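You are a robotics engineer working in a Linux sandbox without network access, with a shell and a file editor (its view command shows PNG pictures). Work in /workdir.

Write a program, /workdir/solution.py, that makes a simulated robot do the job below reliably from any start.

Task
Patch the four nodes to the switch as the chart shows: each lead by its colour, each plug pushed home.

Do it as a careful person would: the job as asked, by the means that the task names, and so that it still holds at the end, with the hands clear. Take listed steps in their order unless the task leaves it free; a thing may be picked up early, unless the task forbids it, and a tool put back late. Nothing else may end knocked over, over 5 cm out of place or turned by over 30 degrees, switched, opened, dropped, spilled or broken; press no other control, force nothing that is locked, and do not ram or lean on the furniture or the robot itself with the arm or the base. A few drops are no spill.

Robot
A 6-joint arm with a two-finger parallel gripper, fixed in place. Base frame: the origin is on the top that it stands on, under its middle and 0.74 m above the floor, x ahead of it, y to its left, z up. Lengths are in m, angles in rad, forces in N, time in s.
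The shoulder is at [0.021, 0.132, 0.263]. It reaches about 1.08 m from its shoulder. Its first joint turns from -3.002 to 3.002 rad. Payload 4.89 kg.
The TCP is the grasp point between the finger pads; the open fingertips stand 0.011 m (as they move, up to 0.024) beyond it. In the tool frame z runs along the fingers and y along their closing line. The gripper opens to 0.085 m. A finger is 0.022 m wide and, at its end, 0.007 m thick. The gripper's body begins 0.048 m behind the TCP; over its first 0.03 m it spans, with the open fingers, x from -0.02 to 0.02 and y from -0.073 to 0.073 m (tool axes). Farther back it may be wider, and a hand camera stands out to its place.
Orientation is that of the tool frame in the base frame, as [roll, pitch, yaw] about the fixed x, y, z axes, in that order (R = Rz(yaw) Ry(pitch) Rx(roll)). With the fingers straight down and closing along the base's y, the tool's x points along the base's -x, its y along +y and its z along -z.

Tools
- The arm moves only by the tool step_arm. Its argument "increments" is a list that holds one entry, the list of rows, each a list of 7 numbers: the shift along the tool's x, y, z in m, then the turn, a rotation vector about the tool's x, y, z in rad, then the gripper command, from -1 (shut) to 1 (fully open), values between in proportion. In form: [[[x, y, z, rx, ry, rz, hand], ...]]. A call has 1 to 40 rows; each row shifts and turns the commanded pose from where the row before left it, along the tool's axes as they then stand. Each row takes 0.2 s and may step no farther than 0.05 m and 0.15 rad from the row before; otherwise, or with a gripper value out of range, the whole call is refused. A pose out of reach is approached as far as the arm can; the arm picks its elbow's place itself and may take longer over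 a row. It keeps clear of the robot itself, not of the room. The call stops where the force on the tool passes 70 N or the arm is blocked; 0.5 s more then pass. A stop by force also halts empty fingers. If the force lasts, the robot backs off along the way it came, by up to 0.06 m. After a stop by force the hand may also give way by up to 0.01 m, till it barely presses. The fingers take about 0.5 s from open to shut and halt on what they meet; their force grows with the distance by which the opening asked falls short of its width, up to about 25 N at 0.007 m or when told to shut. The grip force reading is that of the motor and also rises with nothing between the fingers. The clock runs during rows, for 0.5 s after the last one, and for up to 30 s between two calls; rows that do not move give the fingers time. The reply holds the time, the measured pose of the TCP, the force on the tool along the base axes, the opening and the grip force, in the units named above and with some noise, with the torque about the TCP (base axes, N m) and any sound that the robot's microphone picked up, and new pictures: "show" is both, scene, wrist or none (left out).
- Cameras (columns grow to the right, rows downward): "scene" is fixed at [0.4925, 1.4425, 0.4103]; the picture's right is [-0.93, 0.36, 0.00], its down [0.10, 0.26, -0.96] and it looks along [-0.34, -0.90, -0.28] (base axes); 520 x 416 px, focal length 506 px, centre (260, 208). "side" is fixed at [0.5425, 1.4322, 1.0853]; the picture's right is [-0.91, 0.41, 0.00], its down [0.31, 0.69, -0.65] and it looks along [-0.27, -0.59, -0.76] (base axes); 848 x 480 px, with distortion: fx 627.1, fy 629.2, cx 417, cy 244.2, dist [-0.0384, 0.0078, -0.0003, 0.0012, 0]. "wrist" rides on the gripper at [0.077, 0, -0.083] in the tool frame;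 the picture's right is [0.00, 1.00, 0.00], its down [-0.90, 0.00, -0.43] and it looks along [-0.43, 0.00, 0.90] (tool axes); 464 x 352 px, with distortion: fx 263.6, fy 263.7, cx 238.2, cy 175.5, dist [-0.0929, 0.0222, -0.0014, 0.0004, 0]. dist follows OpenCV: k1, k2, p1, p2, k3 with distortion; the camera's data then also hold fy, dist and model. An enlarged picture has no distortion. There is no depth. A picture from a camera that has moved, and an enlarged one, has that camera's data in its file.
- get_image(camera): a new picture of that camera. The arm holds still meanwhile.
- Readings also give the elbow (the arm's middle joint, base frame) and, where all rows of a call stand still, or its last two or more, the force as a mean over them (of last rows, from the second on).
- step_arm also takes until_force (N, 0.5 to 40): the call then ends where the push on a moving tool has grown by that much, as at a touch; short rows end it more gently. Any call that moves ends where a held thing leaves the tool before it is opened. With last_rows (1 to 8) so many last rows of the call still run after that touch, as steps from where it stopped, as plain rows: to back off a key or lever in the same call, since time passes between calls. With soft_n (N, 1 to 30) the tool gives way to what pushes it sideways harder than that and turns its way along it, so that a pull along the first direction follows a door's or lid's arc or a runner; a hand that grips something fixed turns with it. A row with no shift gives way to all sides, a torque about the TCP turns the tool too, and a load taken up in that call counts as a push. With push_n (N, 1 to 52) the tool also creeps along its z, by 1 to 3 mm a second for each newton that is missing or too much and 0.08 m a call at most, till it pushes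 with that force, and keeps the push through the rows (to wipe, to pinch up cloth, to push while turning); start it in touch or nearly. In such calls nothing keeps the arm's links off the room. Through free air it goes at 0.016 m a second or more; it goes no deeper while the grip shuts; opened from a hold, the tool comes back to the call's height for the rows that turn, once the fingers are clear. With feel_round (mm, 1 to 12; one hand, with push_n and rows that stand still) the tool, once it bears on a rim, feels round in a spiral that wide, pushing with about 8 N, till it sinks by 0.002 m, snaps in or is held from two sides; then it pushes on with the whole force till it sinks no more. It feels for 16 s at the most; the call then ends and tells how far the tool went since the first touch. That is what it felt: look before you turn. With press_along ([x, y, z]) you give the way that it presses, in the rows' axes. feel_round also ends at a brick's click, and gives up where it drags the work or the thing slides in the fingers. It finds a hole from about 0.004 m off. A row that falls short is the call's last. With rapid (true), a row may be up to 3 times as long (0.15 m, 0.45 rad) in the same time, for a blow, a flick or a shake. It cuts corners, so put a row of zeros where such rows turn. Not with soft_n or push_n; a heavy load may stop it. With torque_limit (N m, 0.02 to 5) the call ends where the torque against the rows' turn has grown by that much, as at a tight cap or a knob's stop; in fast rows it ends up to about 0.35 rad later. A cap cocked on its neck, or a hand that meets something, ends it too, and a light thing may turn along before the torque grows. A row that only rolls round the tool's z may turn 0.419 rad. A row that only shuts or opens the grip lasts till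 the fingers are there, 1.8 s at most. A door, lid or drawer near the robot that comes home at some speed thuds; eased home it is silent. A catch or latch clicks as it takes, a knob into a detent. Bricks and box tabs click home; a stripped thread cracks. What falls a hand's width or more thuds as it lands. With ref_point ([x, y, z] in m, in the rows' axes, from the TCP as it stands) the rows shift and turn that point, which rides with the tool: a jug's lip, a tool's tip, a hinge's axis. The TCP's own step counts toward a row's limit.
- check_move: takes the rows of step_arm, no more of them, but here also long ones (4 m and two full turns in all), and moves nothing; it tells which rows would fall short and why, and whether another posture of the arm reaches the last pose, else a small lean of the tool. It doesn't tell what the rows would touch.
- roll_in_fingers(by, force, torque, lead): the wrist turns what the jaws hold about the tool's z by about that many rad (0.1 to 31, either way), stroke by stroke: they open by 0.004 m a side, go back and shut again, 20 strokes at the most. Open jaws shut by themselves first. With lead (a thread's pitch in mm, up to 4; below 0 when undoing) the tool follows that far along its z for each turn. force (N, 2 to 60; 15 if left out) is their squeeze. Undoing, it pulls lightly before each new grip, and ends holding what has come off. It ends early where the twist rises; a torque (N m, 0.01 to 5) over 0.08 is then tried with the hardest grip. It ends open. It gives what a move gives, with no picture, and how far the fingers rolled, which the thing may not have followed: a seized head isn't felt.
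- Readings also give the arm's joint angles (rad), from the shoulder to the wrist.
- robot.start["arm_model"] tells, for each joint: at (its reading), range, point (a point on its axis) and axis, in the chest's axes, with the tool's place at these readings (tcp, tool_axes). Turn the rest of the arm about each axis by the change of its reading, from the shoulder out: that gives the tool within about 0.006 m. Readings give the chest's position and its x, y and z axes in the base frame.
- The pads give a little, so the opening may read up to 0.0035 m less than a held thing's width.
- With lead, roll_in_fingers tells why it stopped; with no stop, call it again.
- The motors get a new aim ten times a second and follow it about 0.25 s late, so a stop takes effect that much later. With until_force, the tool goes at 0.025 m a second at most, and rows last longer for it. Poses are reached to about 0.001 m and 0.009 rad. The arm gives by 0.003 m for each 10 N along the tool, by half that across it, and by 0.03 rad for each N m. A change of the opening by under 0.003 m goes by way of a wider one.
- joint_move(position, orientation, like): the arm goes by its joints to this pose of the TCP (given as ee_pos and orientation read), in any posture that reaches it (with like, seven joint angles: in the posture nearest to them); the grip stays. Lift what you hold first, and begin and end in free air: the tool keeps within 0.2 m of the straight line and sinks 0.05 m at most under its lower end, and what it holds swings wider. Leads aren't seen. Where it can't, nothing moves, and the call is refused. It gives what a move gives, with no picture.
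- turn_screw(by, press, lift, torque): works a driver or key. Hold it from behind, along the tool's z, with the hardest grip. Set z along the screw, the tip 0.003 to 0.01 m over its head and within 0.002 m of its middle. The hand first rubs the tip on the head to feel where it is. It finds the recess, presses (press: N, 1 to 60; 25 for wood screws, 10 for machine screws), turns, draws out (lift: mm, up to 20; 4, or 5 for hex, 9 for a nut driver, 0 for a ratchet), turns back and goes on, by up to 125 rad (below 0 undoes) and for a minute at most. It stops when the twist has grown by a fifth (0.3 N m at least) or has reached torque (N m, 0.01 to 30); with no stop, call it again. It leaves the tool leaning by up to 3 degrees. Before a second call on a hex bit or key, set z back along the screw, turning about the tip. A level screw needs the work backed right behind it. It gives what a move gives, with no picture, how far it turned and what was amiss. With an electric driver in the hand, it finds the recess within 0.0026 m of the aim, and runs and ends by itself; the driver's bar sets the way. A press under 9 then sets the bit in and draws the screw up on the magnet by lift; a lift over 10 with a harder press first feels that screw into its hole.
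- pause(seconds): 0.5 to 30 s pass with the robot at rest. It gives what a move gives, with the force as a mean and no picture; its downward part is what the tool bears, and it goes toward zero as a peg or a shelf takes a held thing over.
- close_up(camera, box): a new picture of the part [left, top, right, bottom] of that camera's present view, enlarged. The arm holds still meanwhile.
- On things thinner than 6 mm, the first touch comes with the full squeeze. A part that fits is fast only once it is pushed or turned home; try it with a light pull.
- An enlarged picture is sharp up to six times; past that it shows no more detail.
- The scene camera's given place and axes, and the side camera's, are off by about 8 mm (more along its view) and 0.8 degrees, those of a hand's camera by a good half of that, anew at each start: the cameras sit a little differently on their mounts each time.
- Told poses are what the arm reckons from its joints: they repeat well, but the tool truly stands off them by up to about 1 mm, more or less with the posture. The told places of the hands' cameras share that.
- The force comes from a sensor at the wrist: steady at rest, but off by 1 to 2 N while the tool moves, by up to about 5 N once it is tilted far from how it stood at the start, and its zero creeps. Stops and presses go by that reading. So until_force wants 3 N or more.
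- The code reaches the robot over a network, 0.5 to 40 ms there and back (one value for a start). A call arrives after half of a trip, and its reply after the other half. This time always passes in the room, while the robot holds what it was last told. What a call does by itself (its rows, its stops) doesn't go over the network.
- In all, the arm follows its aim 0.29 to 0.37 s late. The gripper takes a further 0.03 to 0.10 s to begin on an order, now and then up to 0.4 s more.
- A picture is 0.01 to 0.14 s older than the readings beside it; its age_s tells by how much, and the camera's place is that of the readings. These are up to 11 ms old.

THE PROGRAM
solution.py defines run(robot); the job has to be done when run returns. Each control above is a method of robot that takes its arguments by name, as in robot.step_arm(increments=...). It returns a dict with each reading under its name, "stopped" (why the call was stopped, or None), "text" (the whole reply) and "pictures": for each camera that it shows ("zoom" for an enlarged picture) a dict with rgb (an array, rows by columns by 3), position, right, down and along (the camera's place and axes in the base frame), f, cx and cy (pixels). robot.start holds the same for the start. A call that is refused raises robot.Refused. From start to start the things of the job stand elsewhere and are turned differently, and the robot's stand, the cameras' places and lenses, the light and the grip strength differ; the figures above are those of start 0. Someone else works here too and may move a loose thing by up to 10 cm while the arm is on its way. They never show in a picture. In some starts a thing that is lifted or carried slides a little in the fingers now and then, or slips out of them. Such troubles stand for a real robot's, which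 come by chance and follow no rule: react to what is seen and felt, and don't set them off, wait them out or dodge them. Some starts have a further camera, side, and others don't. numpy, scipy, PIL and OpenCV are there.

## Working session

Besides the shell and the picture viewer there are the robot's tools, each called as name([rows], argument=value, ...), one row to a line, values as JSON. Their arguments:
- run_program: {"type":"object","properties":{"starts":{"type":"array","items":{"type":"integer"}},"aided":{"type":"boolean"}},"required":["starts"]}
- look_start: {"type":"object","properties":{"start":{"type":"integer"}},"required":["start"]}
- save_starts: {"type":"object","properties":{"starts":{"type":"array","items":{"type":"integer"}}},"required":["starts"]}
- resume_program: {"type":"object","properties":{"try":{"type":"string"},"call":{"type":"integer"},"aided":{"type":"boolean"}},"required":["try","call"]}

Start 0 reads:
time: 0.0
ee_pos: [0.5998, 0.2973, 0.3015]
orientation: [-3.142, 0.0, -3.141]
wrist_force: [0.0, 0.0, 0.0]
moment: [0.0, 0.0, 0.0]
gripper_width: 0.0851
grasp_force: 0.0
joint angles: [0.283, 0.311, 0.0, 1.581, 1.892, 1.571, 0.284]
elbow: [0.182, 0.043, 0.6682]
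chest position: [-0.0004, -0.0002, 0.2629]
chest axes: [[1.0, 0.0003, 0.0], [-0.0003, 1.0, 0.0], [0.0, 0.0, 1.0]]
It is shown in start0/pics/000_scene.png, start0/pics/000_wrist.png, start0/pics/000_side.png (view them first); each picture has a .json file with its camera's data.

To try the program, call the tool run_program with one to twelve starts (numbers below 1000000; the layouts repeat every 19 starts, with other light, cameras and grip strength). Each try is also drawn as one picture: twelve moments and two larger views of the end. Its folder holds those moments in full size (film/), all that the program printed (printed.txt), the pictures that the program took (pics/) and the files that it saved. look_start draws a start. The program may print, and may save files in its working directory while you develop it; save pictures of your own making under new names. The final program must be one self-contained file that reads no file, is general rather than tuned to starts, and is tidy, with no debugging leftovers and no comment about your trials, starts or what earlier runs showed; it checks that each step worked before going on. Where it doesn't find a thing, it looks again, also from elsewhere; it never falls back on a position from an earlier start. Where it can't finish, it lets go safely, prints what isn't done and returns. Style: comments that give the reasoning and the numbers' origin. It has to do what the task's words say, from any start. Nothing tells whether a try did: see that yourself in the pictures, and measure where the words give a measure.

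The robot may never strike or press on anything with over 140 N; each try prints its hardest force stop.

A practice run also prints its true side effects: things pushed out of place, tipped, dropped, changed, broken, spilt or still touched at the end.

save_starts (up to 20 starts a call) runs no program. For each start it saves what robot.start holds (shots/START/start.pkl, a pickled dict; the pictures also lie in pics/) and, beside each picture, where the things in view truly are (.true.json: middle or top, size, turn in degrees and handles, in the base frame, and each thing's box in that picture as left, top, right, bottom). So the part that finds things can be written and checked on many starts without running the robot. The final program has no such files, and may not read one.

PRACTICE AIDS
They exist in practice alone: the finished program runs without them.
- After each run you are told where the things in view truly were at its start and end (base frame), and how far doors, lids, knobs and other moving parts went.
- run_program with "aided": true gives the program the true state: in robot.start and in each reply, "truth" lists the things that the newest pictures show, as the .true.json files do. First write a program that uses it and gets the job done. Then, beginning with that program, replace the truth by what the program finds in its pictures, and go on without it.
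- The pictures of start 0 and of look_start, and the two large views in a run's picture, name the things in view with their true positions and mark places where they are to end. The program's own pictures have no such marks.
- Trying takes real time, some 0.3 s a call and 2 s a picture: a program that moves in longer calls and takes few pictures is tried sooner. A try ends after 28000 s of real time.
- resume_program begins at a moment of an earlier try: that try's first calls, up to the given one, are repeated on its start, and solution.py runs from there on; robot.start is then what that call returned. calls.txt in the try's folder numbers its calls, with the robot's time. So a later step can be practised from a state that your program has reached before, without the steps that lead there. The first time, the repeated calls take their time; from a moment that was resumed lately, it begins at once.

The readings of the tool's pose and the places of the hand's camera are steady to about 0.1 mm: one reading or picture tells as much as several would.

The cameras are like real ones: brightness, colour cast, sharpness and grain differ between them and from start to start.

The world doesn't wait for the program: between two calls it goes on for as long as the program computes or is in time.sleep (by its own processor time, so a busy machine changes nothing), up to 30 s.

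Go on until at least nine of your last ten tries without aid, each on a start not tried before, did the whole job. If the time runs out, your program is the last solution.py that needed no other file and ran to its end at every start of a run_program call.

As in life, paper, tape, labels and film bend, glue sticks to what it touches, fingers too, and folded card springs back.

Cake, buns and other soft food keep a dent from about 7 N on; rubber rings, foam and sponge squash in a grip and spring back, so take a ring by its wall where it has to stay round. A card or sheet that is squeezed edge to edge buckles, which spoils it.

```bash
cd /workdir; ls -laR . | head -60; cat start0/pics/*.json; nproc; free -g; python3 -c "import cv2, scipy, numpy; print(cv2.__version__, scipy.__version__, numpy.__version__)"
```

```text
.:
total 16
drwxr-xr-x  4 agent agent 4096 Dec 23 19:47 .
drwxr-xr-x 22 root  root  4096 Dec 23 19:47 ..
drwxr-xr-x  2 agent agent 4096 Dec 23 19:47 pics
drwxr-xr-x  3 agent agent 4096 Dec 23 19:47 start0

./pics:
total 8
drwxr-xr-x 2 agent agent 4096 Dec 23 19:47 .
drwxr-xr-x 4 agent agent 4096 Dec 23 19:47 ..

./start0:
total 12
drwxr-xr-x 3 agent agent 4096 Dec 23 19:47 .
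drwxr-xr-x 4 agent agent 4096 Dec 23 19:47 ..
drwxr-xr-x 2 agent agent 4096 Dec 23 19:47 pics

./start0/pics:
total 1052
drwxr-xr-x 2 agent agent   4096 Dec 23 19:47 .
drwxr-xr-x 3 agent agent   4096 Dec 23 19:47 ..
-rw-r--r-- 1 agent agent    197 Jan  1  1970 000_scene.json
-rw-r--r-- 1 agent agent 340708 Jan  1  1970 000_scene.png
-rw-r--r-- 1 agent agent    277 Jan  1  1970 000_side.json
-rw-r--r-- 1 agent agent 564594 Jan  1  1970 000_side.png
-rw-r--r-- 1 agent agent    274 Jan  1  1970 000_wrist.json
-rw-r--r-- 1 agent agent 144608 Jan  1  1970 000_wrist.png
{"position": [0.4925, 1.4425, 0.4103], "right": [-0.9337, 0.358, 0.0], "down": [0.0993, 0.2589, -0.9608], "along": [-0.3439, -0.8971, -0.2773], "f": 506.1, "cx": 260.0, "cy": 208.0, "age_s": 0.081}{"position": [0.5425, 1.4322, 1.0853], "right": [-0.9099, 0.4148, 0.0], "down": [0.3147, 0.6902, -0.6516], "along": [-0.2703, -0.5929, -0.7586], "f": 627.1, "cx": 417.0, "cy": 244.2, "fy": 629.2, "dist": [-0.0384, 0.0078, -0.0003, 0.0012, 0], "model": "radial", "age_s": 0.074}{"position": [0.5235, 0.2969, 0.3848], "right": [-0.0006, 1.0, 0.0019], "down": [0.9024, -0.0003, 0.4308], "along": [0.4308, 0.002, -0.9024], "f": 263.6, "cx": 238.2, "cy": 175.5, "fy": 263.7, "dist": [-0.0929, 0.0222, -0.0014, 0.0004, 0], "model": "radial", "age_s": 0.033}2
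               total        used        free      shared  buff/cache   available
Mem:               3           0           3           0           0           3
Swap:              0           0           0
4.12.0 1.16.1 2.3.5
```

View /workdir/start0/pics/000_scene.png

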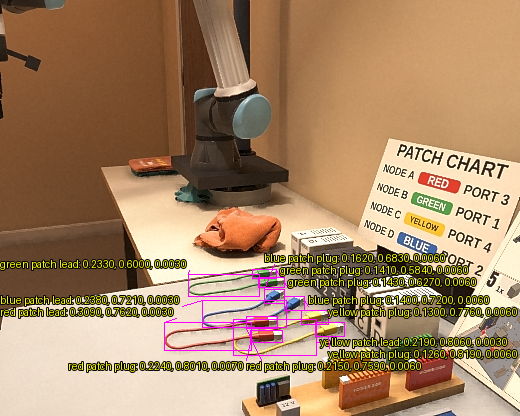

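View /workdir/start0/pics/000_wrist.png

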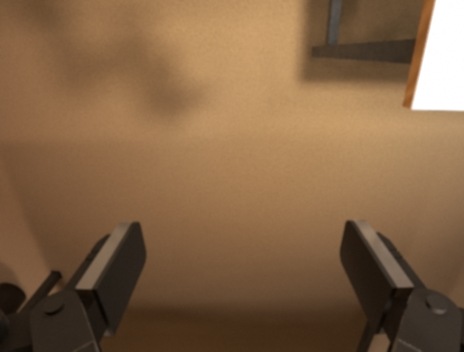

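View /workdir/start0/pics/000_side.png

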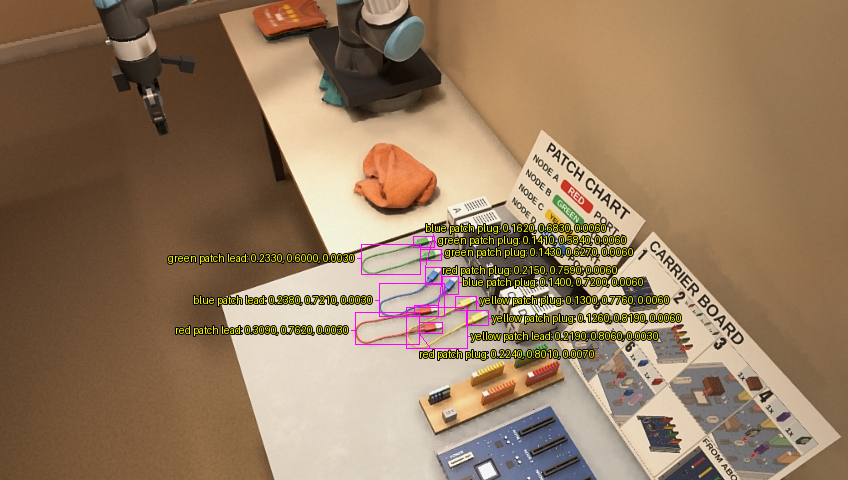

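save_starts(starts=[0,1,2,3,4,5,6,7,8,9,10,11,12,13,14,15,16,17,18])

```text
shots/0: start.pkl, pics/000_scene.true.json, pics/000_wrist.true.json, pics/000_side.true.json
shots/1: start.pkl, pics/000_scene.true.json, pics/000_wrist.true.json, pics/000_side.true.json
shots/2: start.pkl, pics/000_scene.true.json, pics/000_wrist.true.json, pics/000_side.true.json
shots/3: start.pkl, pics/000_scene.true.json, pics/000_wrist.true.json, pics/000_side.true.json
shots/4: start.pkl, pics/000_scene.true.json, pics/000_wrist.true.json, pics/000_side.true.json
shots/5: start.pkl, pics/000_scene.true.json, pics/000_wrist.true.json, pics/000_side.true.json
shots/6: start.pkl, pics/000_scene.true.json, pics/000_wrist.true.json, pics/000_side.true.json
shots/7: start.pkl, pics/000_scene.true.json, pics/000_wrist.true.json, pics/000_side.true.json
shots/8: start.pkl, pics/000_scene.true.json, pics/000_wrist.true.json, pics/000_side.true.json
shots/9: start.pkl, pics/000_scene.true.json, pics/000_wrist.true.json, pics/000_side.true.json
shots/10: start.pkl, pics/000_scene.true.json, pics/000_wrist.true.json, pics/000_side.true.json
shots/11: start.pkl, pics/000_scene.true.json, pics/000_wrist.true.json, pics/000_side.true.json
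shots/12: start.pkl, pics/000_scene.true.json, pics/000_wrist.true.json, pics/000_side.true.json
shots/13: start.pkl, pics/000_scene.true.json, pics/000_wrist.true.json, pics/000_side.true.json
shots/14: start.pkl, pics/000_scene.true.json, pics/000_wrist.true.json, pics/000_side.true.json
shots/15: start.pkl, pics/000_scene.true.json, pics/000_wrist.true.json, pics/000_side.true.json
shots/16: start.pkl, pics/000_scene.true.json, pics/000_wrist.true.json, pics/000_side.true.json
shots/17: start.pkl, pics/000_scene.true.json, pics/000_wrist.true.json, pics/000_side.true.json
shots/18: start.pkl, pics/000_scene.true.json, pics/000_wrist.true.json, pics/000_side.true.json
```

```bash
cd /workdir; ls shots/0 shots/0/pics; cat shots/0/pics/000_side.true.json; echo; python3 -c "
import pickle
s=pickle.load(open('shots/0/start.pkl','rb'))
for k,v in s.items():
    if k=='pictures':
        for c,p in v.items(): print(c,{a:(b if a!='rgb' else b.shape) for a,b in p.items()})
    else: print(k,':',v)
"
```

```text
shots/0:
pics
start.pkl

shots/0/pics:
000_scene.json
000_scene.png
000_scene.true.json
000_side.json
000_side.png
000_side.true.json
000_wrist.json
000_wrist.png
000_wrist.true.json
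{"time_s": 0.0, "things": [{"name": "red patch lead", "centre": [0.309, 0.762, 0.003], "corners": [[0.364, 0.772, 0.002], [0.247, 0.797, 0.007], [0.237, 0.755, 0.006], [0.358, 0.736, 0.002]], "top_z": 0.007, "box": [355, 312, 419, 344]}, {"name": "red patch plug", "centre": [0.215, 0.759, 0.006], "size": [0.014, 0.012, 0.048], "yaw": 78.0, "tilt": 90, "foot_top_z": [0.0, 0.012], "box": [414, 305, 438, 316]}, {"name": "red patch plug", "centre": [0.224, 0.801, 0.007], "size": [0.014, 0.012, 0.048], "yaw": 79.0, "tilt": 88, "foot_top_z": [0.0, 0.013], "box": [419, 322, 442, 333]}, {"name": "green patch lead", "centre": [0.233, 0.6, 0.003], "corners": [[0.287, 0.613, 0.002], [0.166, 0.626, 0.006], [0.164, 0.583, 0.006], [0.287, 0.581, 0.002]], "top_z": 0.006, "box": [361, 244, 420, 274]}, {"name": "green patch plug", "centre": [0.141, 0.584, 0.006], "size": [0.014, 0.012, 0.048], "yaw": 87.0, "tilt": 90, "foot_top_z": [0.0, 0.012], "box": [413, 236, 434, 247]}, {"name": "green patch plug", "centre": [0.143, 0.627, 0.006], "size": [0.014, 0.012, 0.048], "yaw": 87.0, "tilt": 90, "foot_top_z": [0.0, 0.012], "box": [420, 249, 441, 260]}, {"name": "yellow patch lead", "centre": [0.219, 0.806, 0.003], "corners": [[0.27, 0.792, 0.002], [0.267, 0.828, 0.002], [0.149, 0.821, 0.006], [0.153, 0.778, 0.006]], "top_z": 0.006, "box": [406, 307, 467, 348]}, {"name": "yellow patch plug", "centre": [0.13, 0.776, 0.006], "size": [0.014, 0.012, 0.048], "yaw": 95.0, "tilt": 90, "foot_top_z": [0.0, 0.012], "box": [455, 296, 476, 310]}, {"name": "yellow patch plug", "centre": [0.126, 0.819, 0.006], "size": [0.014, 0.012, 0.048], "yaw": 95.0, "tilt": 90, "foot_top_z": [0.0, 0.012], "box": [466, 310, 488, 325]}, {"name": "blue patch lead", "centre": [0.238, 0.721, 0.003], "corners": [[0.292, 0.702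, 0.002], [0.293, 0.733, 0.002], [0.16, 0.732, 0.006], [0.182, 0.695, 0.006]], "top_z": 0.006, "box": [379, 283, 444, 316]}, {"name": "blue patch plug", "centre": [0.162, 0.683, 0.006], "size": [0.014, 0.012, 0.048], "yaw": 120.0, "tilt": 90, "foot_top_z": [0.0, 0.012], "box": [425, 267, 441, 284]}, {"name": "blue patch plug", "centre": [0.14, 0.72, 0.006], "size": [0.014, 0.012, 0.048], "yaw": 120.0, "tilt": 90, "foot_top_z": [0.0, 0.012], "box": [442, 276, 458, 294]}]}
stopped : None
text : time: 0.0
ee_pos: [0.5998, 0.2973, 0.3015]
orientation: [-3.142, 0.0, -3.141]
wrist_force: [0.0, 0.0, 0.0]
moment: [0.0, 0.0, 0.0]
gripper_width: 0.0851
grasp_force: 0.0
joint angles: [0.283, 0.311, 0.0, 1.581, 1.892, 1.571, 0.284]
elbow: [0.182, 0.043, 0.6682]
chest position: [-0.0004, -0.0002, 0.2629]
chest axes: [[1.0, 0.0003, 0.0], [-0.0003, 1.0, 0.0], [0.0, 0.0, 1.0]]
time : 0.0
ee_pos : [0.5998, 0.2973, 0.3015]
orientation : [-3.142, 0.0, -3.141]
wrist_force : [0.0, 0.0, 0.0]
moment : [0.0, 0.0, 0.0]
gripper_width : 0.0851
grasp_force : 0.0
joint angles : [0.283, 0.311, 0.0, 1.581, 1.892, 1.571, 0.284]
elbow : [0.182, 0.043, 0.6682]
chest position : [-0.0004, -0.0002, 0.2629]
chest axes : [[1.0, 0.0003, 0.0], [-0.0003, 1.0, 0.0], [0.0, 0.0, 1.0]]
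scene {'position': array([0.4925, 1.4425, 0.4103]), 'right': array([-0.9337,  0.358 ,  0.    ]), 'down': array([ 0.0993,  0.2589, -0.9608]), 'along': array([-0.3439, -0.8971, -0.2773]), 'f': 506.1, 'cx': 260.0, 'cy': 208.0, 'age_s': 0.081, 'rgb': (416, 520, 3)}
wrist {'position': array([0.5235, 0.2969, 0.3848]), 'right': array([-6.0e-04,  1.0e+00,  1.9e-03]), 'down': array([ 9.024e-01, -3.000e-04,  4.308e-01]), 'along': array([ 0.4308,  0.002 , -0.9024]), 'f': 263.6, 'cx': 238.2, 'cy': 175.5, 'fy': 263.7, 'dist': array([-0.0929,  0.0222, -0.0014,  0.0004,  0.    ]), 'model': 'radial', 'age_s': 0.033, 'rgb': (352, 464, 3)}
side {'position': array([0.5425, 1.4322, 1.0853]), 'right': array([-0.9099,  0.4148,  0.    ]), 'down': array([ 0.3147,  0.6902, -0.6516]), 'along': array([-0.2703, -0.5929, -0.7586]), 'f': 627.1, 'cx': 417.0, 'cy': 244.2, 'fy': 629.2, 'dist': array([-0.0384,  0.0078, -0.0003,  0.0012,  0.    ]), 'model': 'radial', 'age_s': 0.074, 'rgb': (480, 848, 3)}
arm_model : {'at': [0.28362, 0.31067, 0.0, 1.58197, 1.89281, 1.57045, 0.28397], 'range': [[-2.96706, 2.96706], [-1.65806, 1.95477], [0.0, 0.0], [0.03491, 2.86234], [-1.15192, 4.76475], [-2.96706, 2.96706], [-3.05433, 3.05433]], 'point': [[0.06, 0.0, 0.0], [0.0214, 0.1325, 0.0], [0.0214, 0.1325, 0.0], [0.1828, 0.0431, 0.4047], [0.5398, 0.1471, 0.2807], [0.5043, 0.269, 0.2807], [0.6003, 0.2971, 0.1807]], 'axis': [[0.0, 0.0, 1.0], [-0.2798, 0.9601, 0.0], [0.0, 0.0, 0.0], [-0.2798, 0.9601, 0.0], [0.2798, -0.9601, 0.0], [-0.9601, -0.2798, -0.0002], [0.0001, 0.0004, -1.0]], 'slides': [False, False, False, False, False, False, False], 'tcp': [0.6003, 0.2971, 0.0387], 'tool_axes': [[-1.0, 0.0004, -0.0001], [0.0004, 1.0, 0.0004], [0.0001, 0.0004, -1.0]]}
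```

```bash
cd /workdir; mkdir -p v; python3 -c "
import pickle, numpy as np, cv2
ims=[];ims2=[]
for i in range(19):
    s=pickle.load(open(f'shots/{i}/start.pkl','rb'))
    print(i,list(s['pictures']),s['ee_pos'],s['orientation'],s['pictures']['scene']['position'],s['pictures']['scene']['rgb'].shape,s['pictures']['wrist']['rgb'].shape, s['pictures']['wrist']['f'])
    im=s['pictures']['scene']['rgb'][:,:,::-1].copy(); cv2.putText(im,str(i),(5,25),0,1,(255,255,255),2); ims.append(cv2.resize(im,(520,416)))
    im=s['pictures']['side']['rgb'][:,:,::-1].copy() if 'side' in s['pictures'] else np.zeros((480,848,3),np.uint8); cv2.putText(im,str(i),(5,25),0,1,(255,255,255),2); ims2.append(cv2.resize(im,(636,360)))
ims.append(ims[0]*0); ims2+= [ims2[0]*0]*2
cv2.imwrite('v/sc_a.png',np.vstack([np.hstack(ims[i*4:i*4+4]) for i in range(3)]))
cv2.imwrite('v/sc_b.png',np.vstack([np.hstack(ims[i*4:i*4+4]) for i in range(3,5)]))
cv2.imwrite('v/sd_a.png',np.vstack([np.hstack(ims2[i*3:i*3+3]) for i in range(4)]))
cv2.imwrite('v/sd_b.png',np.vstack([np.hstack(ims2[i*3:i*3+3]) for i in range(4,7)]))
"
```

```text
0 ['scene', 'wrist', 'side'] [0.5998, 0.2973, 0.3015] [-3.142, 0.0, -3.141] [0.4925 1.4425 0.4103] (416, 520, 3) (352, 464, 3) 263.6
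1 ['scene', 'wrist', 'side'] [0.3262, 0.2957, 0.3244] [-3.142, 0.0, 3.14] [0.6507 1.205  0.5907] (416, 520, 3) (352, 464, 3) 263.6
2 ['scene', 'wrist', 'side'] [0.0287, 0.4926, 0.3596] [3.142, 0.0, 3.141] [0.6087 1.3173 0.4835] (416, 520, 3) (352, 464, 3) 263.6
3 ['scene', 'wrist', 'side'] [0.076, 0.4933, 0.3396] [-3.141, 0.0, -3.141] [0.4152 1.4288 0.4644] (416, 520, 3) (352, 464, 3) 263.6
4 ['scene', 'wrist', 'side'] [0.2715, 0.3666, 0.2962] [-3.138, 0.0, 3.138] [0.7598 1.2021 0.5332] (416, 520, 3) (352, 464, 3) 263.6
5 ['scene', 'wrist', 'side'] [0.5407, -0.2563, 0.3704] [3.142, 0.0, 3.141] [1.2785 0.1098 0.5887] (416, 520, 3) (352, 464, 3) 263.6
6 ['scene', 'wrist', 'side'] [-0.0951, 0.4875, 0.3207] [3.14, 0.0, 3.14] [0.4296 0.2741 0.8807] (416, 520, 3) (352, 464, 3) 263.6
7 ['scene', 'wrist', 'side'] [0.1761, 0.6083, 0.2974] [3.141, 0.0, 3.141] [ 0.5503 -0.1943  0.7664] (416, 520, 3) (352, 464, 3) 263.6
8 ['scene', 'wrist', 'side'] [-0.0511, 0.6103, 0.3017] [3.141, 0.0, 3.14] [0.787  1.2722 0.3106] (416, 520, 3) (352, 464, 3) 263.6
9 ['scene', 'wrist', 'side'] [-0.0207, 0.4513, 0.3693] [-3.14, 0.002, -3.14] [0.7661 1.3803 0.9635] (416, 520, 3) (352, 464, 3) 263.6
10 ['scene', 'wrist', 'side'] [0.5663, -0.068, 0.3461] [3.141, -0.002, -3.14] [1.3153 0.1922 0.3832] (416, 520, 3) (352, 464, 3) 263.6
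11 ['scene', 'wrist', 'side'] [-0.0866, 0.4661, 0.3334] [-3.141, 0.0, 3.14] [0.3997 1.4642 0.461 ] (416, 520, 3) (352, 464, 3) 263.6
12 ['scene', 'wrist', 'side'] [0.6013, 0.2972, 0.3215] [3.142, 0.0, 3.141] [0.6303 1.3987 0.397 ] (416, 520, 3) (352, 464, 3) 263.6
13 ['scene', 'wrist', 'side'] [0.6005, 0.2961, 0.3211] [3.141, 0.001, -3.141] [0.4952 1.1829 0.8387] (416, 520, 3) (352, 464, 3) 263.6
14 ['scene', 'wrist', 'side'] [0.1443, 0.4774, 0.3222] [-3.14, 0.0, -3.141] [0.5429 0.2919 0.806 ] (416, 520, 3) (352, 464, 3) 263.6
15 ['scene', 'wrist', 'side'] [0.6018, 0.2975, 0.3227] [3.14, 0.002, 3.14] [0.4427 1.1784 0.8656] (416, 520, 3) (352, 464, 3) 263.6
16 ['scene', 'wrist', 'side'] [0.3937, 0.286, 0.2813] [-3.141, 0.0, 3.141] [0.3983 1.255  0.7178] (416, 520, 3) (352, 464, 3) 263.6
17 ['scene', 'wrist', 'side'] [-0.089, 0.3776, 0.3453] [3.142, 0.0, 3.141] [0.3675 1.4494 0.4642] (416, 520, 3) (352, 464, 3) 263.6
18 ['scene', 'wrist', 'side'] [0.4146, -0.1459, 0.348] [3.141, 0.0, -3.142] [1.1832 0.165  0.6046] (416, 520, 3) (352, 464, 3) 263.6
```

View /workdir/v/sc_a.png

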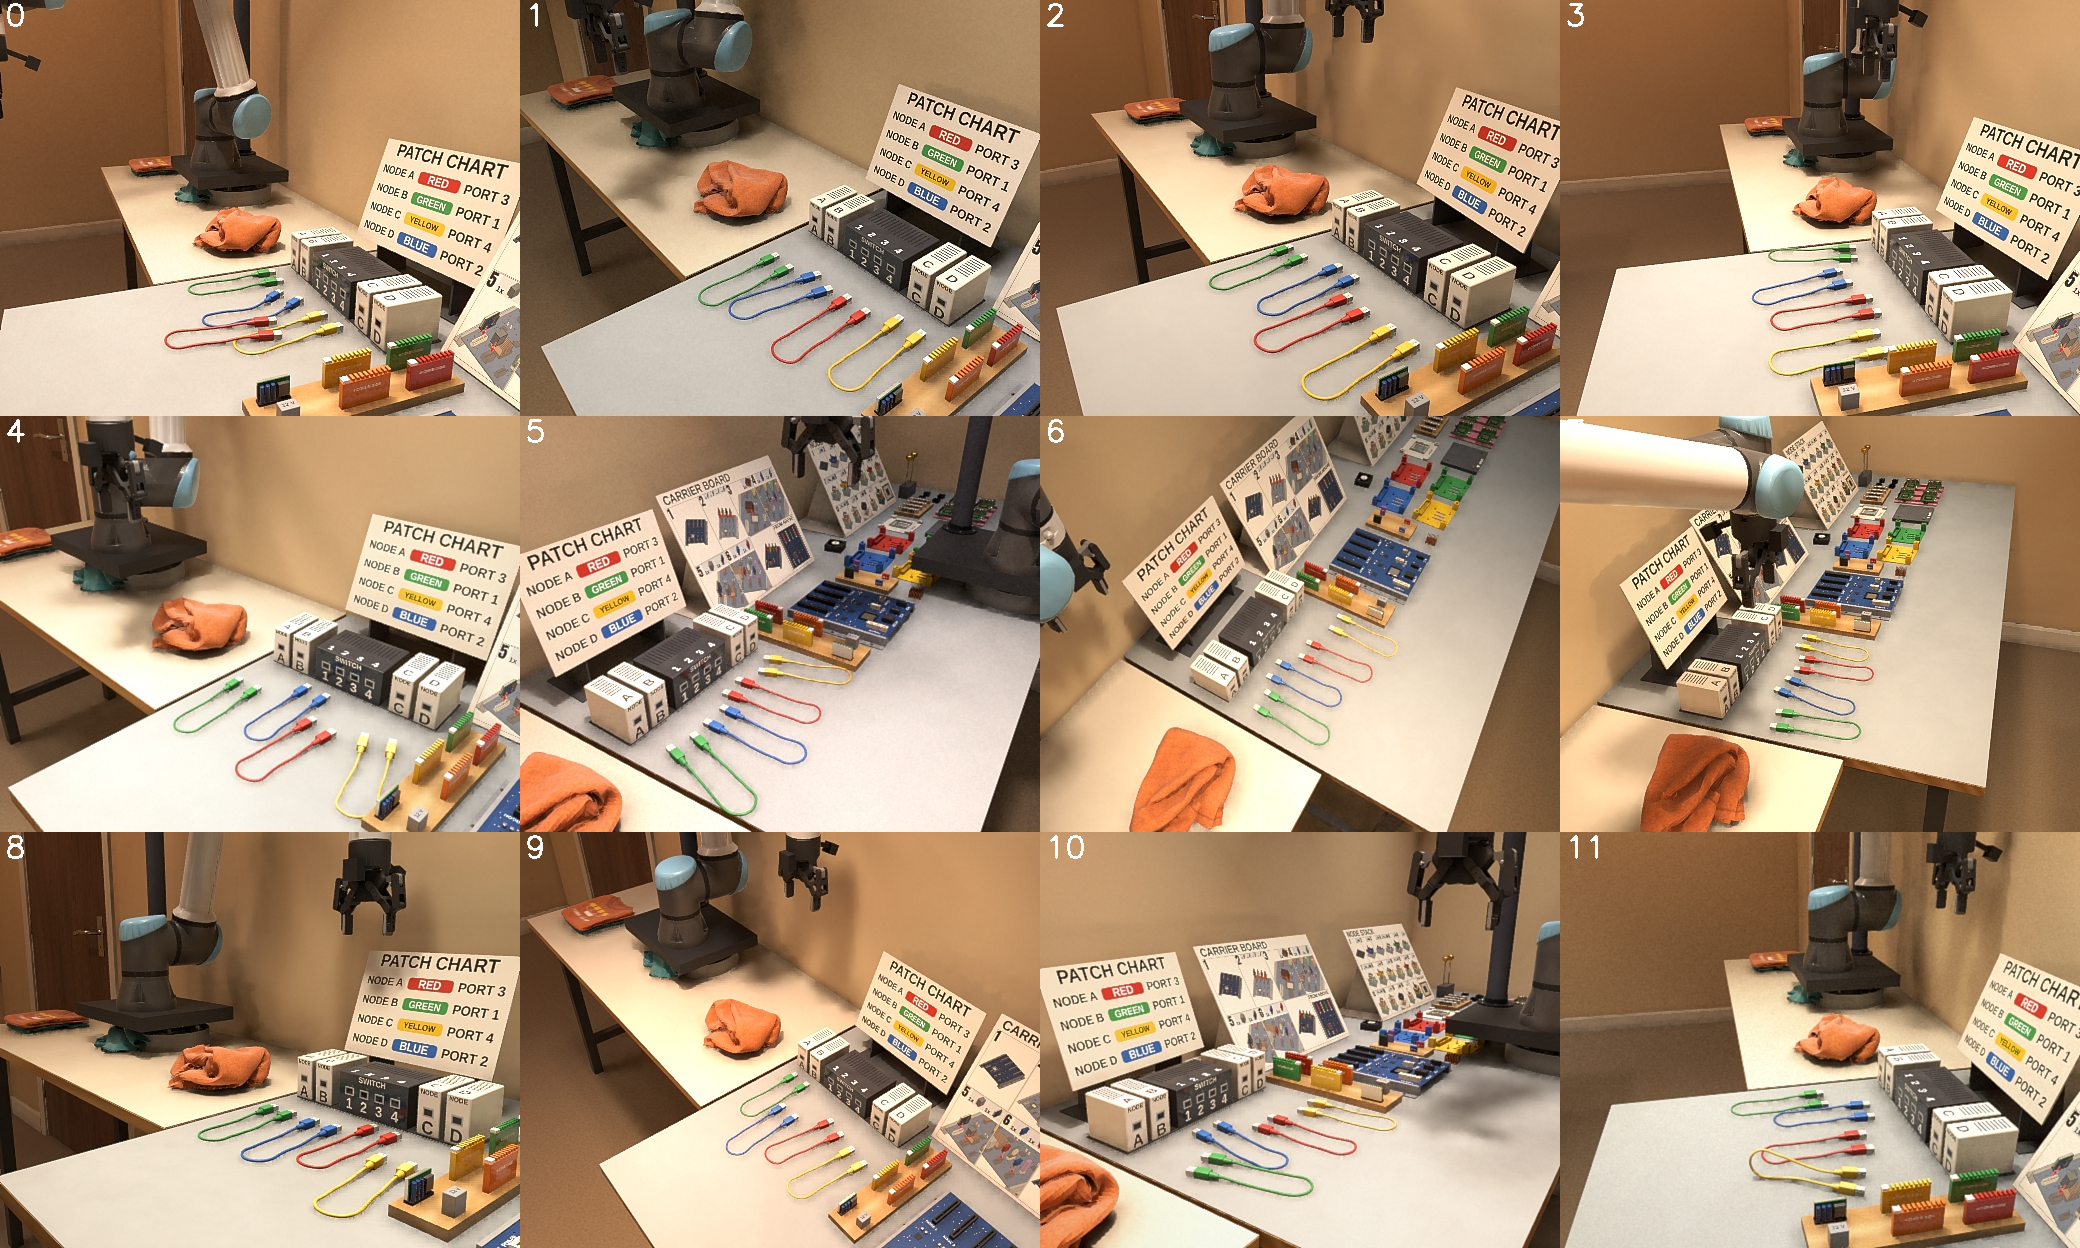

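View /workdir/v/sc_b.png

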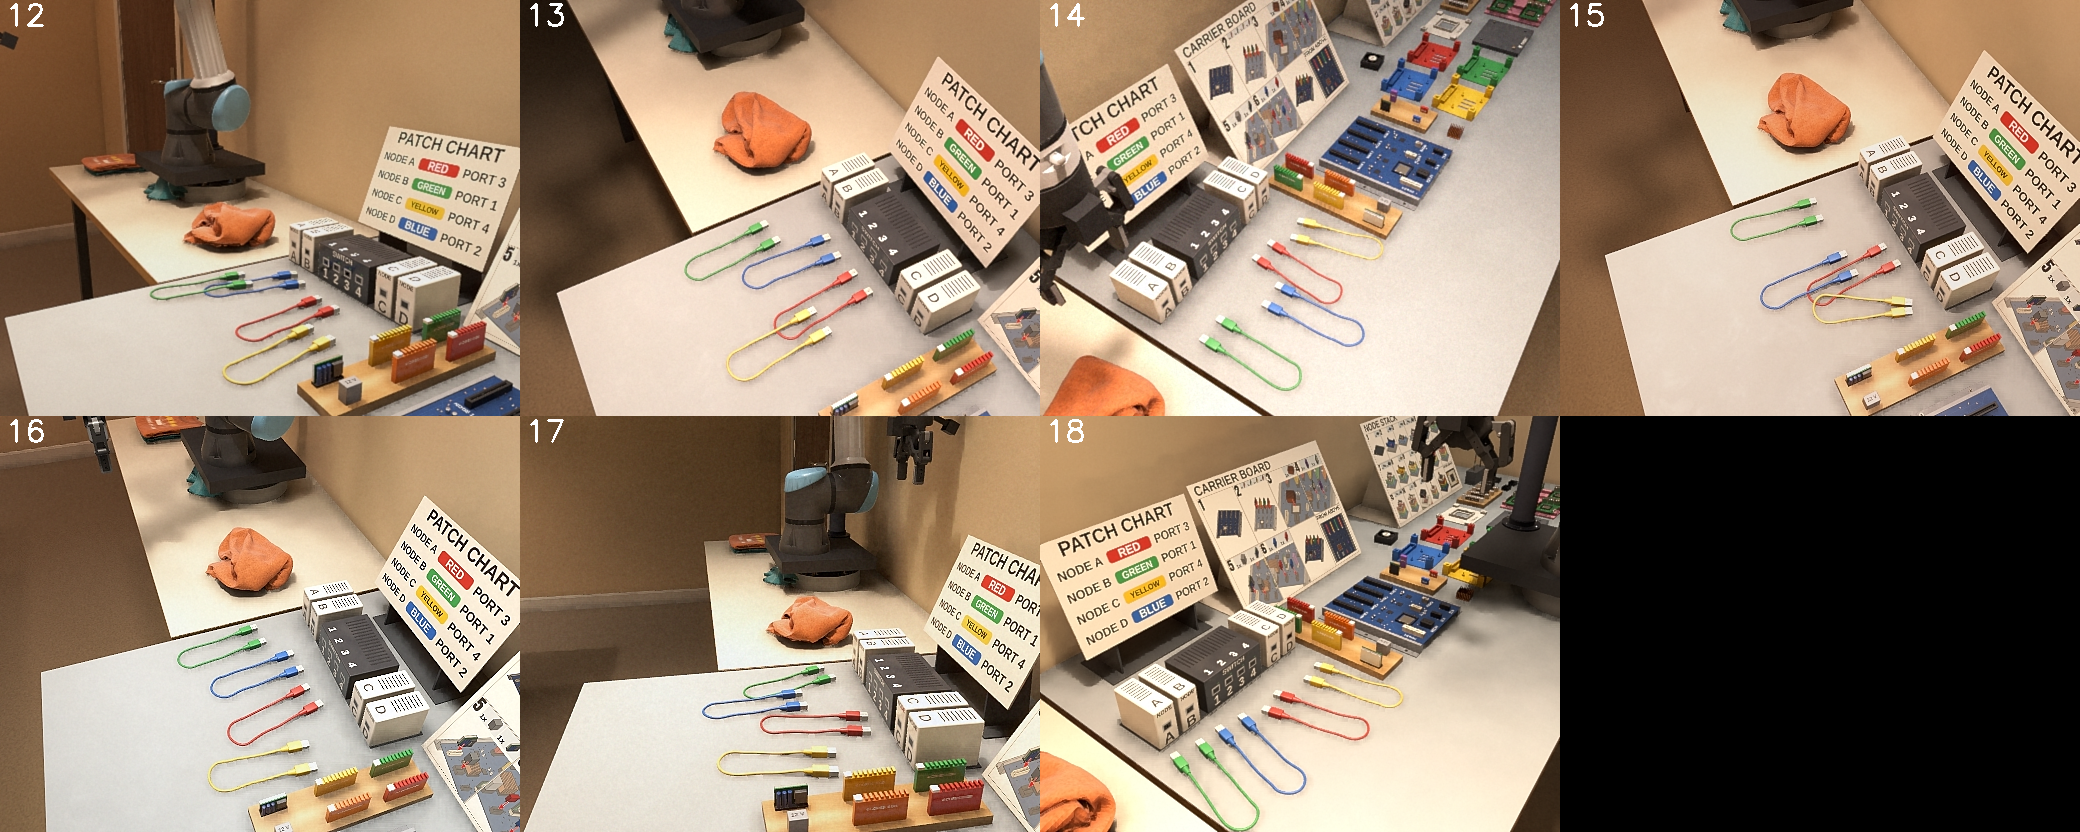

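View /workdir/v/sd_a.png

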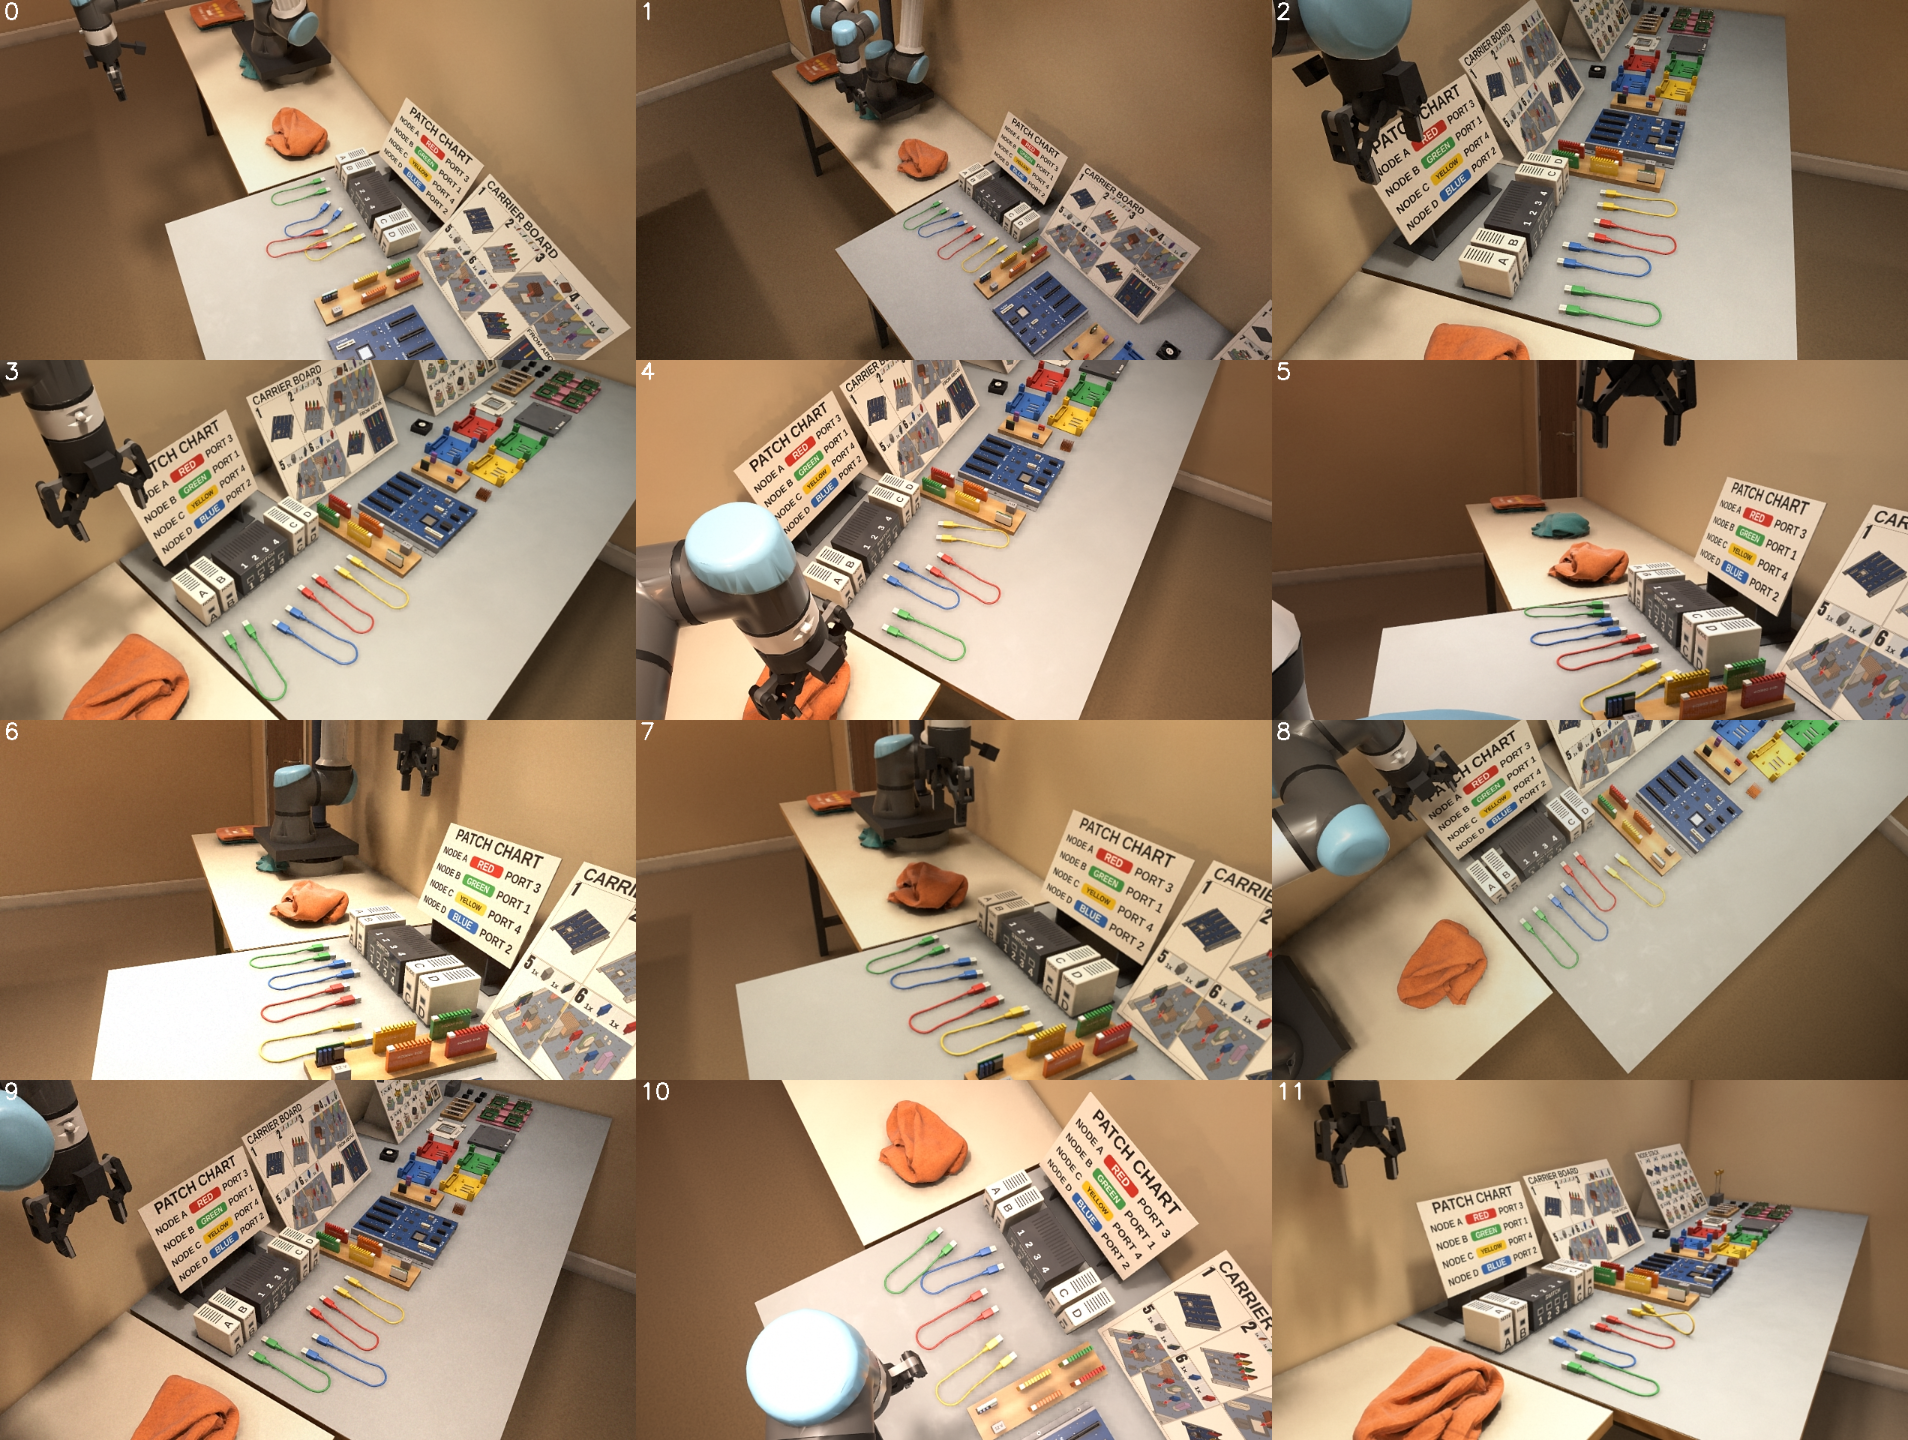

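```bash
cd /workdir; python3 -c "
import json,glob,pickle
for i in range(19):
    T={}
    for c in ['scene','side','wrist']:
        for t in json.load(open(f'shots/{i}/pics/000_{c}.true.json'))['things']:
            T[(t['name'],tuple(t['centre']))]=t
    s=pickle.load(open(f'shots/{i}/start.pkl','rb'))
    print(i, s['joint angles'], s['chest position'], set(k[0] for k in T if 'patch' not in k[0]))
    print('   ',' | '.join(f\"{k[0][0]} {k[1][0]:.3f} {k[1][1]:.3f} {k[1][2]:.3f} y{t['yaw']:.0f} t{t['tilt']}\" for k,t in T.items() if 'plug' in k[0]))
"
```

```text
0 [0.283, 0.311, 0.0, 1.581, 1.892, 1.571, 0.284] [-0.0004, -0.0002, 0.2629] set()
    r 0.215 0.759 0.006 y78 t90 | r 0.224 0.801 0.007 y79 t88 | g 0.141 0.584 0.006 y87 t90 | g 0.143 0.627 0.006 y87 t90 | y 0.130 0.776 0.006 y95 t90 | y 0.126 0.819 0.006 y95 t90 | b 0.162 0.683 0.006 y120 t90 | b 0.140 0.720 0.006 y120 t90
1 [0.496, -0.241, 0.0, 2.094, 1.852, 1.571, 0.497] [0.0, -0.0001, 0.263] {'orange t-shirt'}
    r 0.185 0.765 0.006 y90 t90 | r 0.185 0.808 0.006 y90 t90 | g 0.209 0.599 0.006 y89 t90 | g 0.210 0.642 0.006 y89 t90 | y 0.156 0.852 0.006 y92 t90 | y 0.154 0.895 0.006 y92 t90 | b 0.183 0.683 0.006 y75 t90 | b 0.194 0.725 0.006 y75 t90
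2 [1.36, -0.017, 0.0, 1.81, 1.792, 1.571, 1.358] [-0.0002, -0.0001, 0.2633] {'orange t-shirt'}
    r 0.225 0.759 0.006 y91 t90 | r 0.224 0.802 0.006 y91 t90 | g 0.228 0.578 0.006 y97 t90 | g 0.223 0.621 0.006 y97 t90 | y 0.216 0.855 0.006 y97 t90 | y 0.210 0.898 0.006 y97 t90 | b 0.188 0.678 0.006 y95 t90 | b 0.184 0.721 0.006 y95 t90
3 [1.264, -0.005, 0.0, 1.85, 1.845, 1.571, 1.264] [0.0, 0.0001, 0.263] {'orange t-shirt'}
    r 0.191 0.769 0.006 y89 t90 | r 0.191 0.812 0.006 y89 t90 | g 0.162 0.583 0.006 y77 t90 | g 0.172 0.625 0.006 y77 t90 | y 0.212 0.863 0.006 y91 t90 | y 0.211 0.906 0.006 y91 t90 | b 0.215 0.673 0.006 y98 t90 | b 0.209 0.716 0.006 y98 t90
4 [0.728, -0.147, 0.0, 2.096, 1.948, 1.573, 0.731] [-0.0001, -0.0001, 0.263] {'orange t-shirt'}
    r 0.207 0.754 0.006 y85 t90 | r 0.211 0.797 0.006 y85 t90 | g 0.208 0.584 0.006 y94 t90 | g 0.205 0.627 0.006 y94 t90 | y 0.181 0.849 0.006 y115 t90 | y 0.162 0.888 0.006 y115 t90 | b 0.138 0.686 0.006 y90 t90 | b 0.138 0.729 0.006 y90 t90
5 [-0.738, 0.101, 0.0, 1.658, 1.759, 1.571, -0.738] [-0.0001, -0.0001, 0.2631] {'power module', 'orange node module', 'grey relay', 'yellow node module'}
    r 0.697 -0.332 0.006 y-176 t90 | r 0.654 -0.335 0.006 y-176 t90 | g 0.860 -0.324 0.006 y163 t90 | g 0.819 -0.311 0.006 y163 t90 | y 0.603 -0.317 0.006 y-160 t90 | y 0.562 -0.332 0.006 y-160 t90 | b 0.778 -0.312 0.006 y178 t90 | b 0.735 -0.311 0.006 y178 t90
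6 [1.614, 0.052, 0.0, 1.843, 1.895, 1.571, 1.616] [-0.0002, 0.0002, 0.2631] {'orange t-shirt'}
    r 0.193 0.762 0.006 y95 t90 | r 0.190 0.805 0.006 y95 t90 | g 0.174 0.595 0.006 y89 t90 | g 0.175 0.638 0.006 y89 t90 | y 0.218 0.870 0.006 y90 t90 | y 0.218 0.913 0.006 y90 t90 | b 0.156 0.676 0.006 y91 t90 | b 0.155 0.719 0.006 y91 t90
7 [1.164, 0.319, 0.0, 1.581, 1.901, 1.571, 1.164] [0.0002, -0.0002, 0.263] {'orange t-shirt', 'yellow node module'}
    r 0.193 0.770 0.006 y94 t90 | r 0.190 0.813 0.006 y94 t90 | g 0.212 0.582 0.006 y96 t90 | g 0.207 0.625 0.006 y96 t90 | y 0.165 0.855 0.006 y87 t90 | y 0.168 0.898 0.006 y87 t90 | b 0.177 0.684 0.006 y78 t90 | b 0.186 0.727 0.006 y78 t90
8 [1.532, 0.319, 0.0, 1.571, 1.89, 1.571, 1.534] [-0.0004, -0.0001, 0.2629] {'orange t-shirt'}
    r 0.137 0.769 0.006 y87 t90 | r 0.139 0.812 0.006 y87 t90 | g 0.183 0.596 0.006 y92 t90 | g 0.182 0.639 0.006 y92 t90 | y 0.220 0.850 0.006 y99 t90 | y 0.213 0.893 0.006 y99 t90 | b 0.182 0.691 0.006 y93 t90 | b 0.180 0.734 0.006 y93 t90
9 [1.452, -0.108, 0.0, 1.869, 1.759, 1.573, 1.45] [0.0, -0.0001, 0.263] {'orange t-shirt'}
    r 0.168 0.762 0.006 y79 t90 | r 0.176 0.804 0.006 y79 t90 | g 0.135 0.599 0.006 y90 t90 | g 0.135 0.642 0.006 y90 t90 | y 0.187 0.849 0.006 y83 t90 | y 0.192 0.892 0.006 y83 t90 | b 0.222 0.663 0.006 y92 t90 | b 0.221 0.706 0.006 y92 t90
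10 [-0.398, 0.033, 0.0, 1.794, 1.827, 1.573, -0.4] [-0.0001, 0.0001, 0.2631] {'power module', 'orange node module', 'grey relay', 'yellow node module'}
    r 0.696 -0.313 0.006 y-178 t90 | r 0.653 -0.314 0.006 y-178 t90 | g 0.857 -0.295 0.006 y-164 t90 | g 0.816 -0.307 0.006 y-164 t90 | y 0.595 -0.292 0.006 y-171 t90 | y 0.552 -0.299 0.006 y-171 t90 | b 0.773 -0.376 0.006 y173 t90 | b 0.730 -0.371 0.006 y173 t90
11 [1.597, -0.012, 0.0, 1.874, 1.862, 1.571, 1.599] [0.0002, -0.0002, 0.2629] {'orange t-shirt'}
    r 0.195 0.758 0.006 y89 t90 | r 0.195 0.801 0.006 y87 t90 | g 0.233 0.601 0.006 y90 t90 | g 0.233 0.644 0.006 y90 t90 | y 0.226 0.858 0.009 y-7 t83 | y 0.238 0.892 0.007 y150 t90 | b 0.158 0.661 0.006 y84 t90 | b 0.163 0.704 0.006 y84 t90
12 [0.283, 0.302, 0.0, 1.541, 1.841, 1.571, 0.283] [-0.0011, 0.0, 0.263] set()
    r 0.162 0.752 0.006 y95 t90 | r 0.158 0.795 0.006 y95 t90 | g 0.224 0.595 0.006 y80 t90 | g 0.231 0.637 0.007 y81 t87 | y 0.230 0.827 0.006 y100 t90 | y 0.223 0.870 0.006 y100 t90 | b 0.138 0.640 0.006 y75 t90 | b 0.149 0.681 0.006 y75 t90
13 [0.281, 0.298, 0.0, 1.546, 1.845, 1.571, 0.281] [-0.0013, 0.0004, 0.2629] set()
    r 0.153 0.761 0.006 y93 t90 | r 0.150 0.803 0.006 y93 t90 | g 0.241 0.592 0.006 y94 t90 | g 0.238 0.635 0.006 y94 t90 | y 0.253 0.791 0.007 y92 t88 | y 0.250 0.834 0.006 y93 t90 | b 0.154 0.670 0.006 y85 t90 | b 0.158 0.713 0.006 y85 t90
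14 [1.117, -0.014, 0.0, 1.904, 1.888, 1.573, 1.117] [-0.0001, -0.0004, 0.2629] {'orange t-shirt'}
    r 0.152 0.769 0.006 y85 t90 | r 0.155 0.812 0.006 y85 t90 | g 0.177 0.590 0.006 y91 t90 | g 0.177 0.633 0.006 y91 t90 | y 0.183 0.853 0.006 y105 t90 | y 0.172 0.894 0.006 y105 t90 | b 0.224 0.699 0.006 y93 t90 | b 0.222 0.742 0.006 y93 t90
15 [0.283, 0.302, 0.0, 1.539, 1.841, 1.571, 0.284] [-0.0013, 0.0001, 0.263] set()
    r 0.141 0.754 0.006 y95 t90 | r 0.135 0.795 0.006 y92 t90 | g 0.217 0.600 0.006 y83 t90 | g 0.222 0.643 0.006 y83 t90 | y 0.151 0.862 0.006 y60 t90 | y 0.161 0.880 0.006 y73 t90 | b 0.215 0.737 0.006 y90 t90 | b 0.214 0.780 0.007 y90 t88
16 [0.4, -0.089, 0.0, 2.087, 1.998, 1.571, 0.398] [0.0001, -0.0001, 0.2629] {'orange t-shirt'}
    r 0.158 0.759 0.006 y100 t90 | r 0.150 0.801 0.006 y100 t90 | g 0.199 0.578 0.006 y96 t90 | g 0.195 0.621 0.006 y96 t90 | y 0.206 0.863 0.006 y84 t90 | y 0.210 0.906 0.006 y84 t90 | b 0.154 0.669 0.006 y93 t90 | b 0.152 0.712 0.006 y93 t90
17 [1.611, -0.234, 0.0, 2.033, 1.801, 1.571, 1.611] [-0.0, -0.0001, 0.2632] {'orange t-shirt'}
    r 0.137 0.758 0.006 y77 t90 | r 0.147 0.800 0.006 y77 t90 | g 0.167 0.587 0.006 y107 t90 | g 0.154 0.628 0.006 y107 t90 | y 0.214 0.844 0.006 y79 t90 | y 0.223 0.886 0.006 y79 t90 | b 0.229 0.670 0.006 y92 t90 | b 0.229 0.712 0.006 y90 t90
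18 [-0.747, -0.298, 0.0, 2.072, 1.775, 1.571, -0.747] [-0.0, -0.0002, 0.2629] {'grey relay', 'orange node module', 'power module', 'yellow node module'}
    r 0.695 -0.280 0.006 y-166 t90 | r 0.653 -0.291 0.006 y-166 t90 | g 0.864 -0.321 0.006 y167 t90 | g 0.822 -0.311 0.006 y167 t90 | y 0.590 -0.274 0.006 y-168 t90 | y 0.548 -0.283 0.006 y-168 t90 | b 0.782 -0.309 0.006 y167 t90 | b 0.740 -0.299 0.006 y167 t90
```

look_start(start=18)

```text
time: 0.0
ee_pos: [0.4146, -0.1459, 0.348]
orientation: [3.141, 0.0, -3.142]
wrist_force: [0.0, 0.0, 0.0]
moment: [0.0, 0.0, 0.0]
gripper_width: 0.0853
grasp_force: 0.2
joint angles: [-0.747, -0.298, 0.0, 2.072, 1.775, 1.571, -0.747]
elbow: [-0.0269, 0.0901, 0.6691]
chest position: [-0.0, -0.0002, 0.2629]
chest axes: [[1.0, 0.0, 0.0], [0.0, 1.0, 0.0], [0.0, 0.0, 1.0]]
pictures: runs/002_start18/pics/000_scene.png, runs/002_start18/pics/000_wrist.png, runs/002_start18/pics/000_side.png
```

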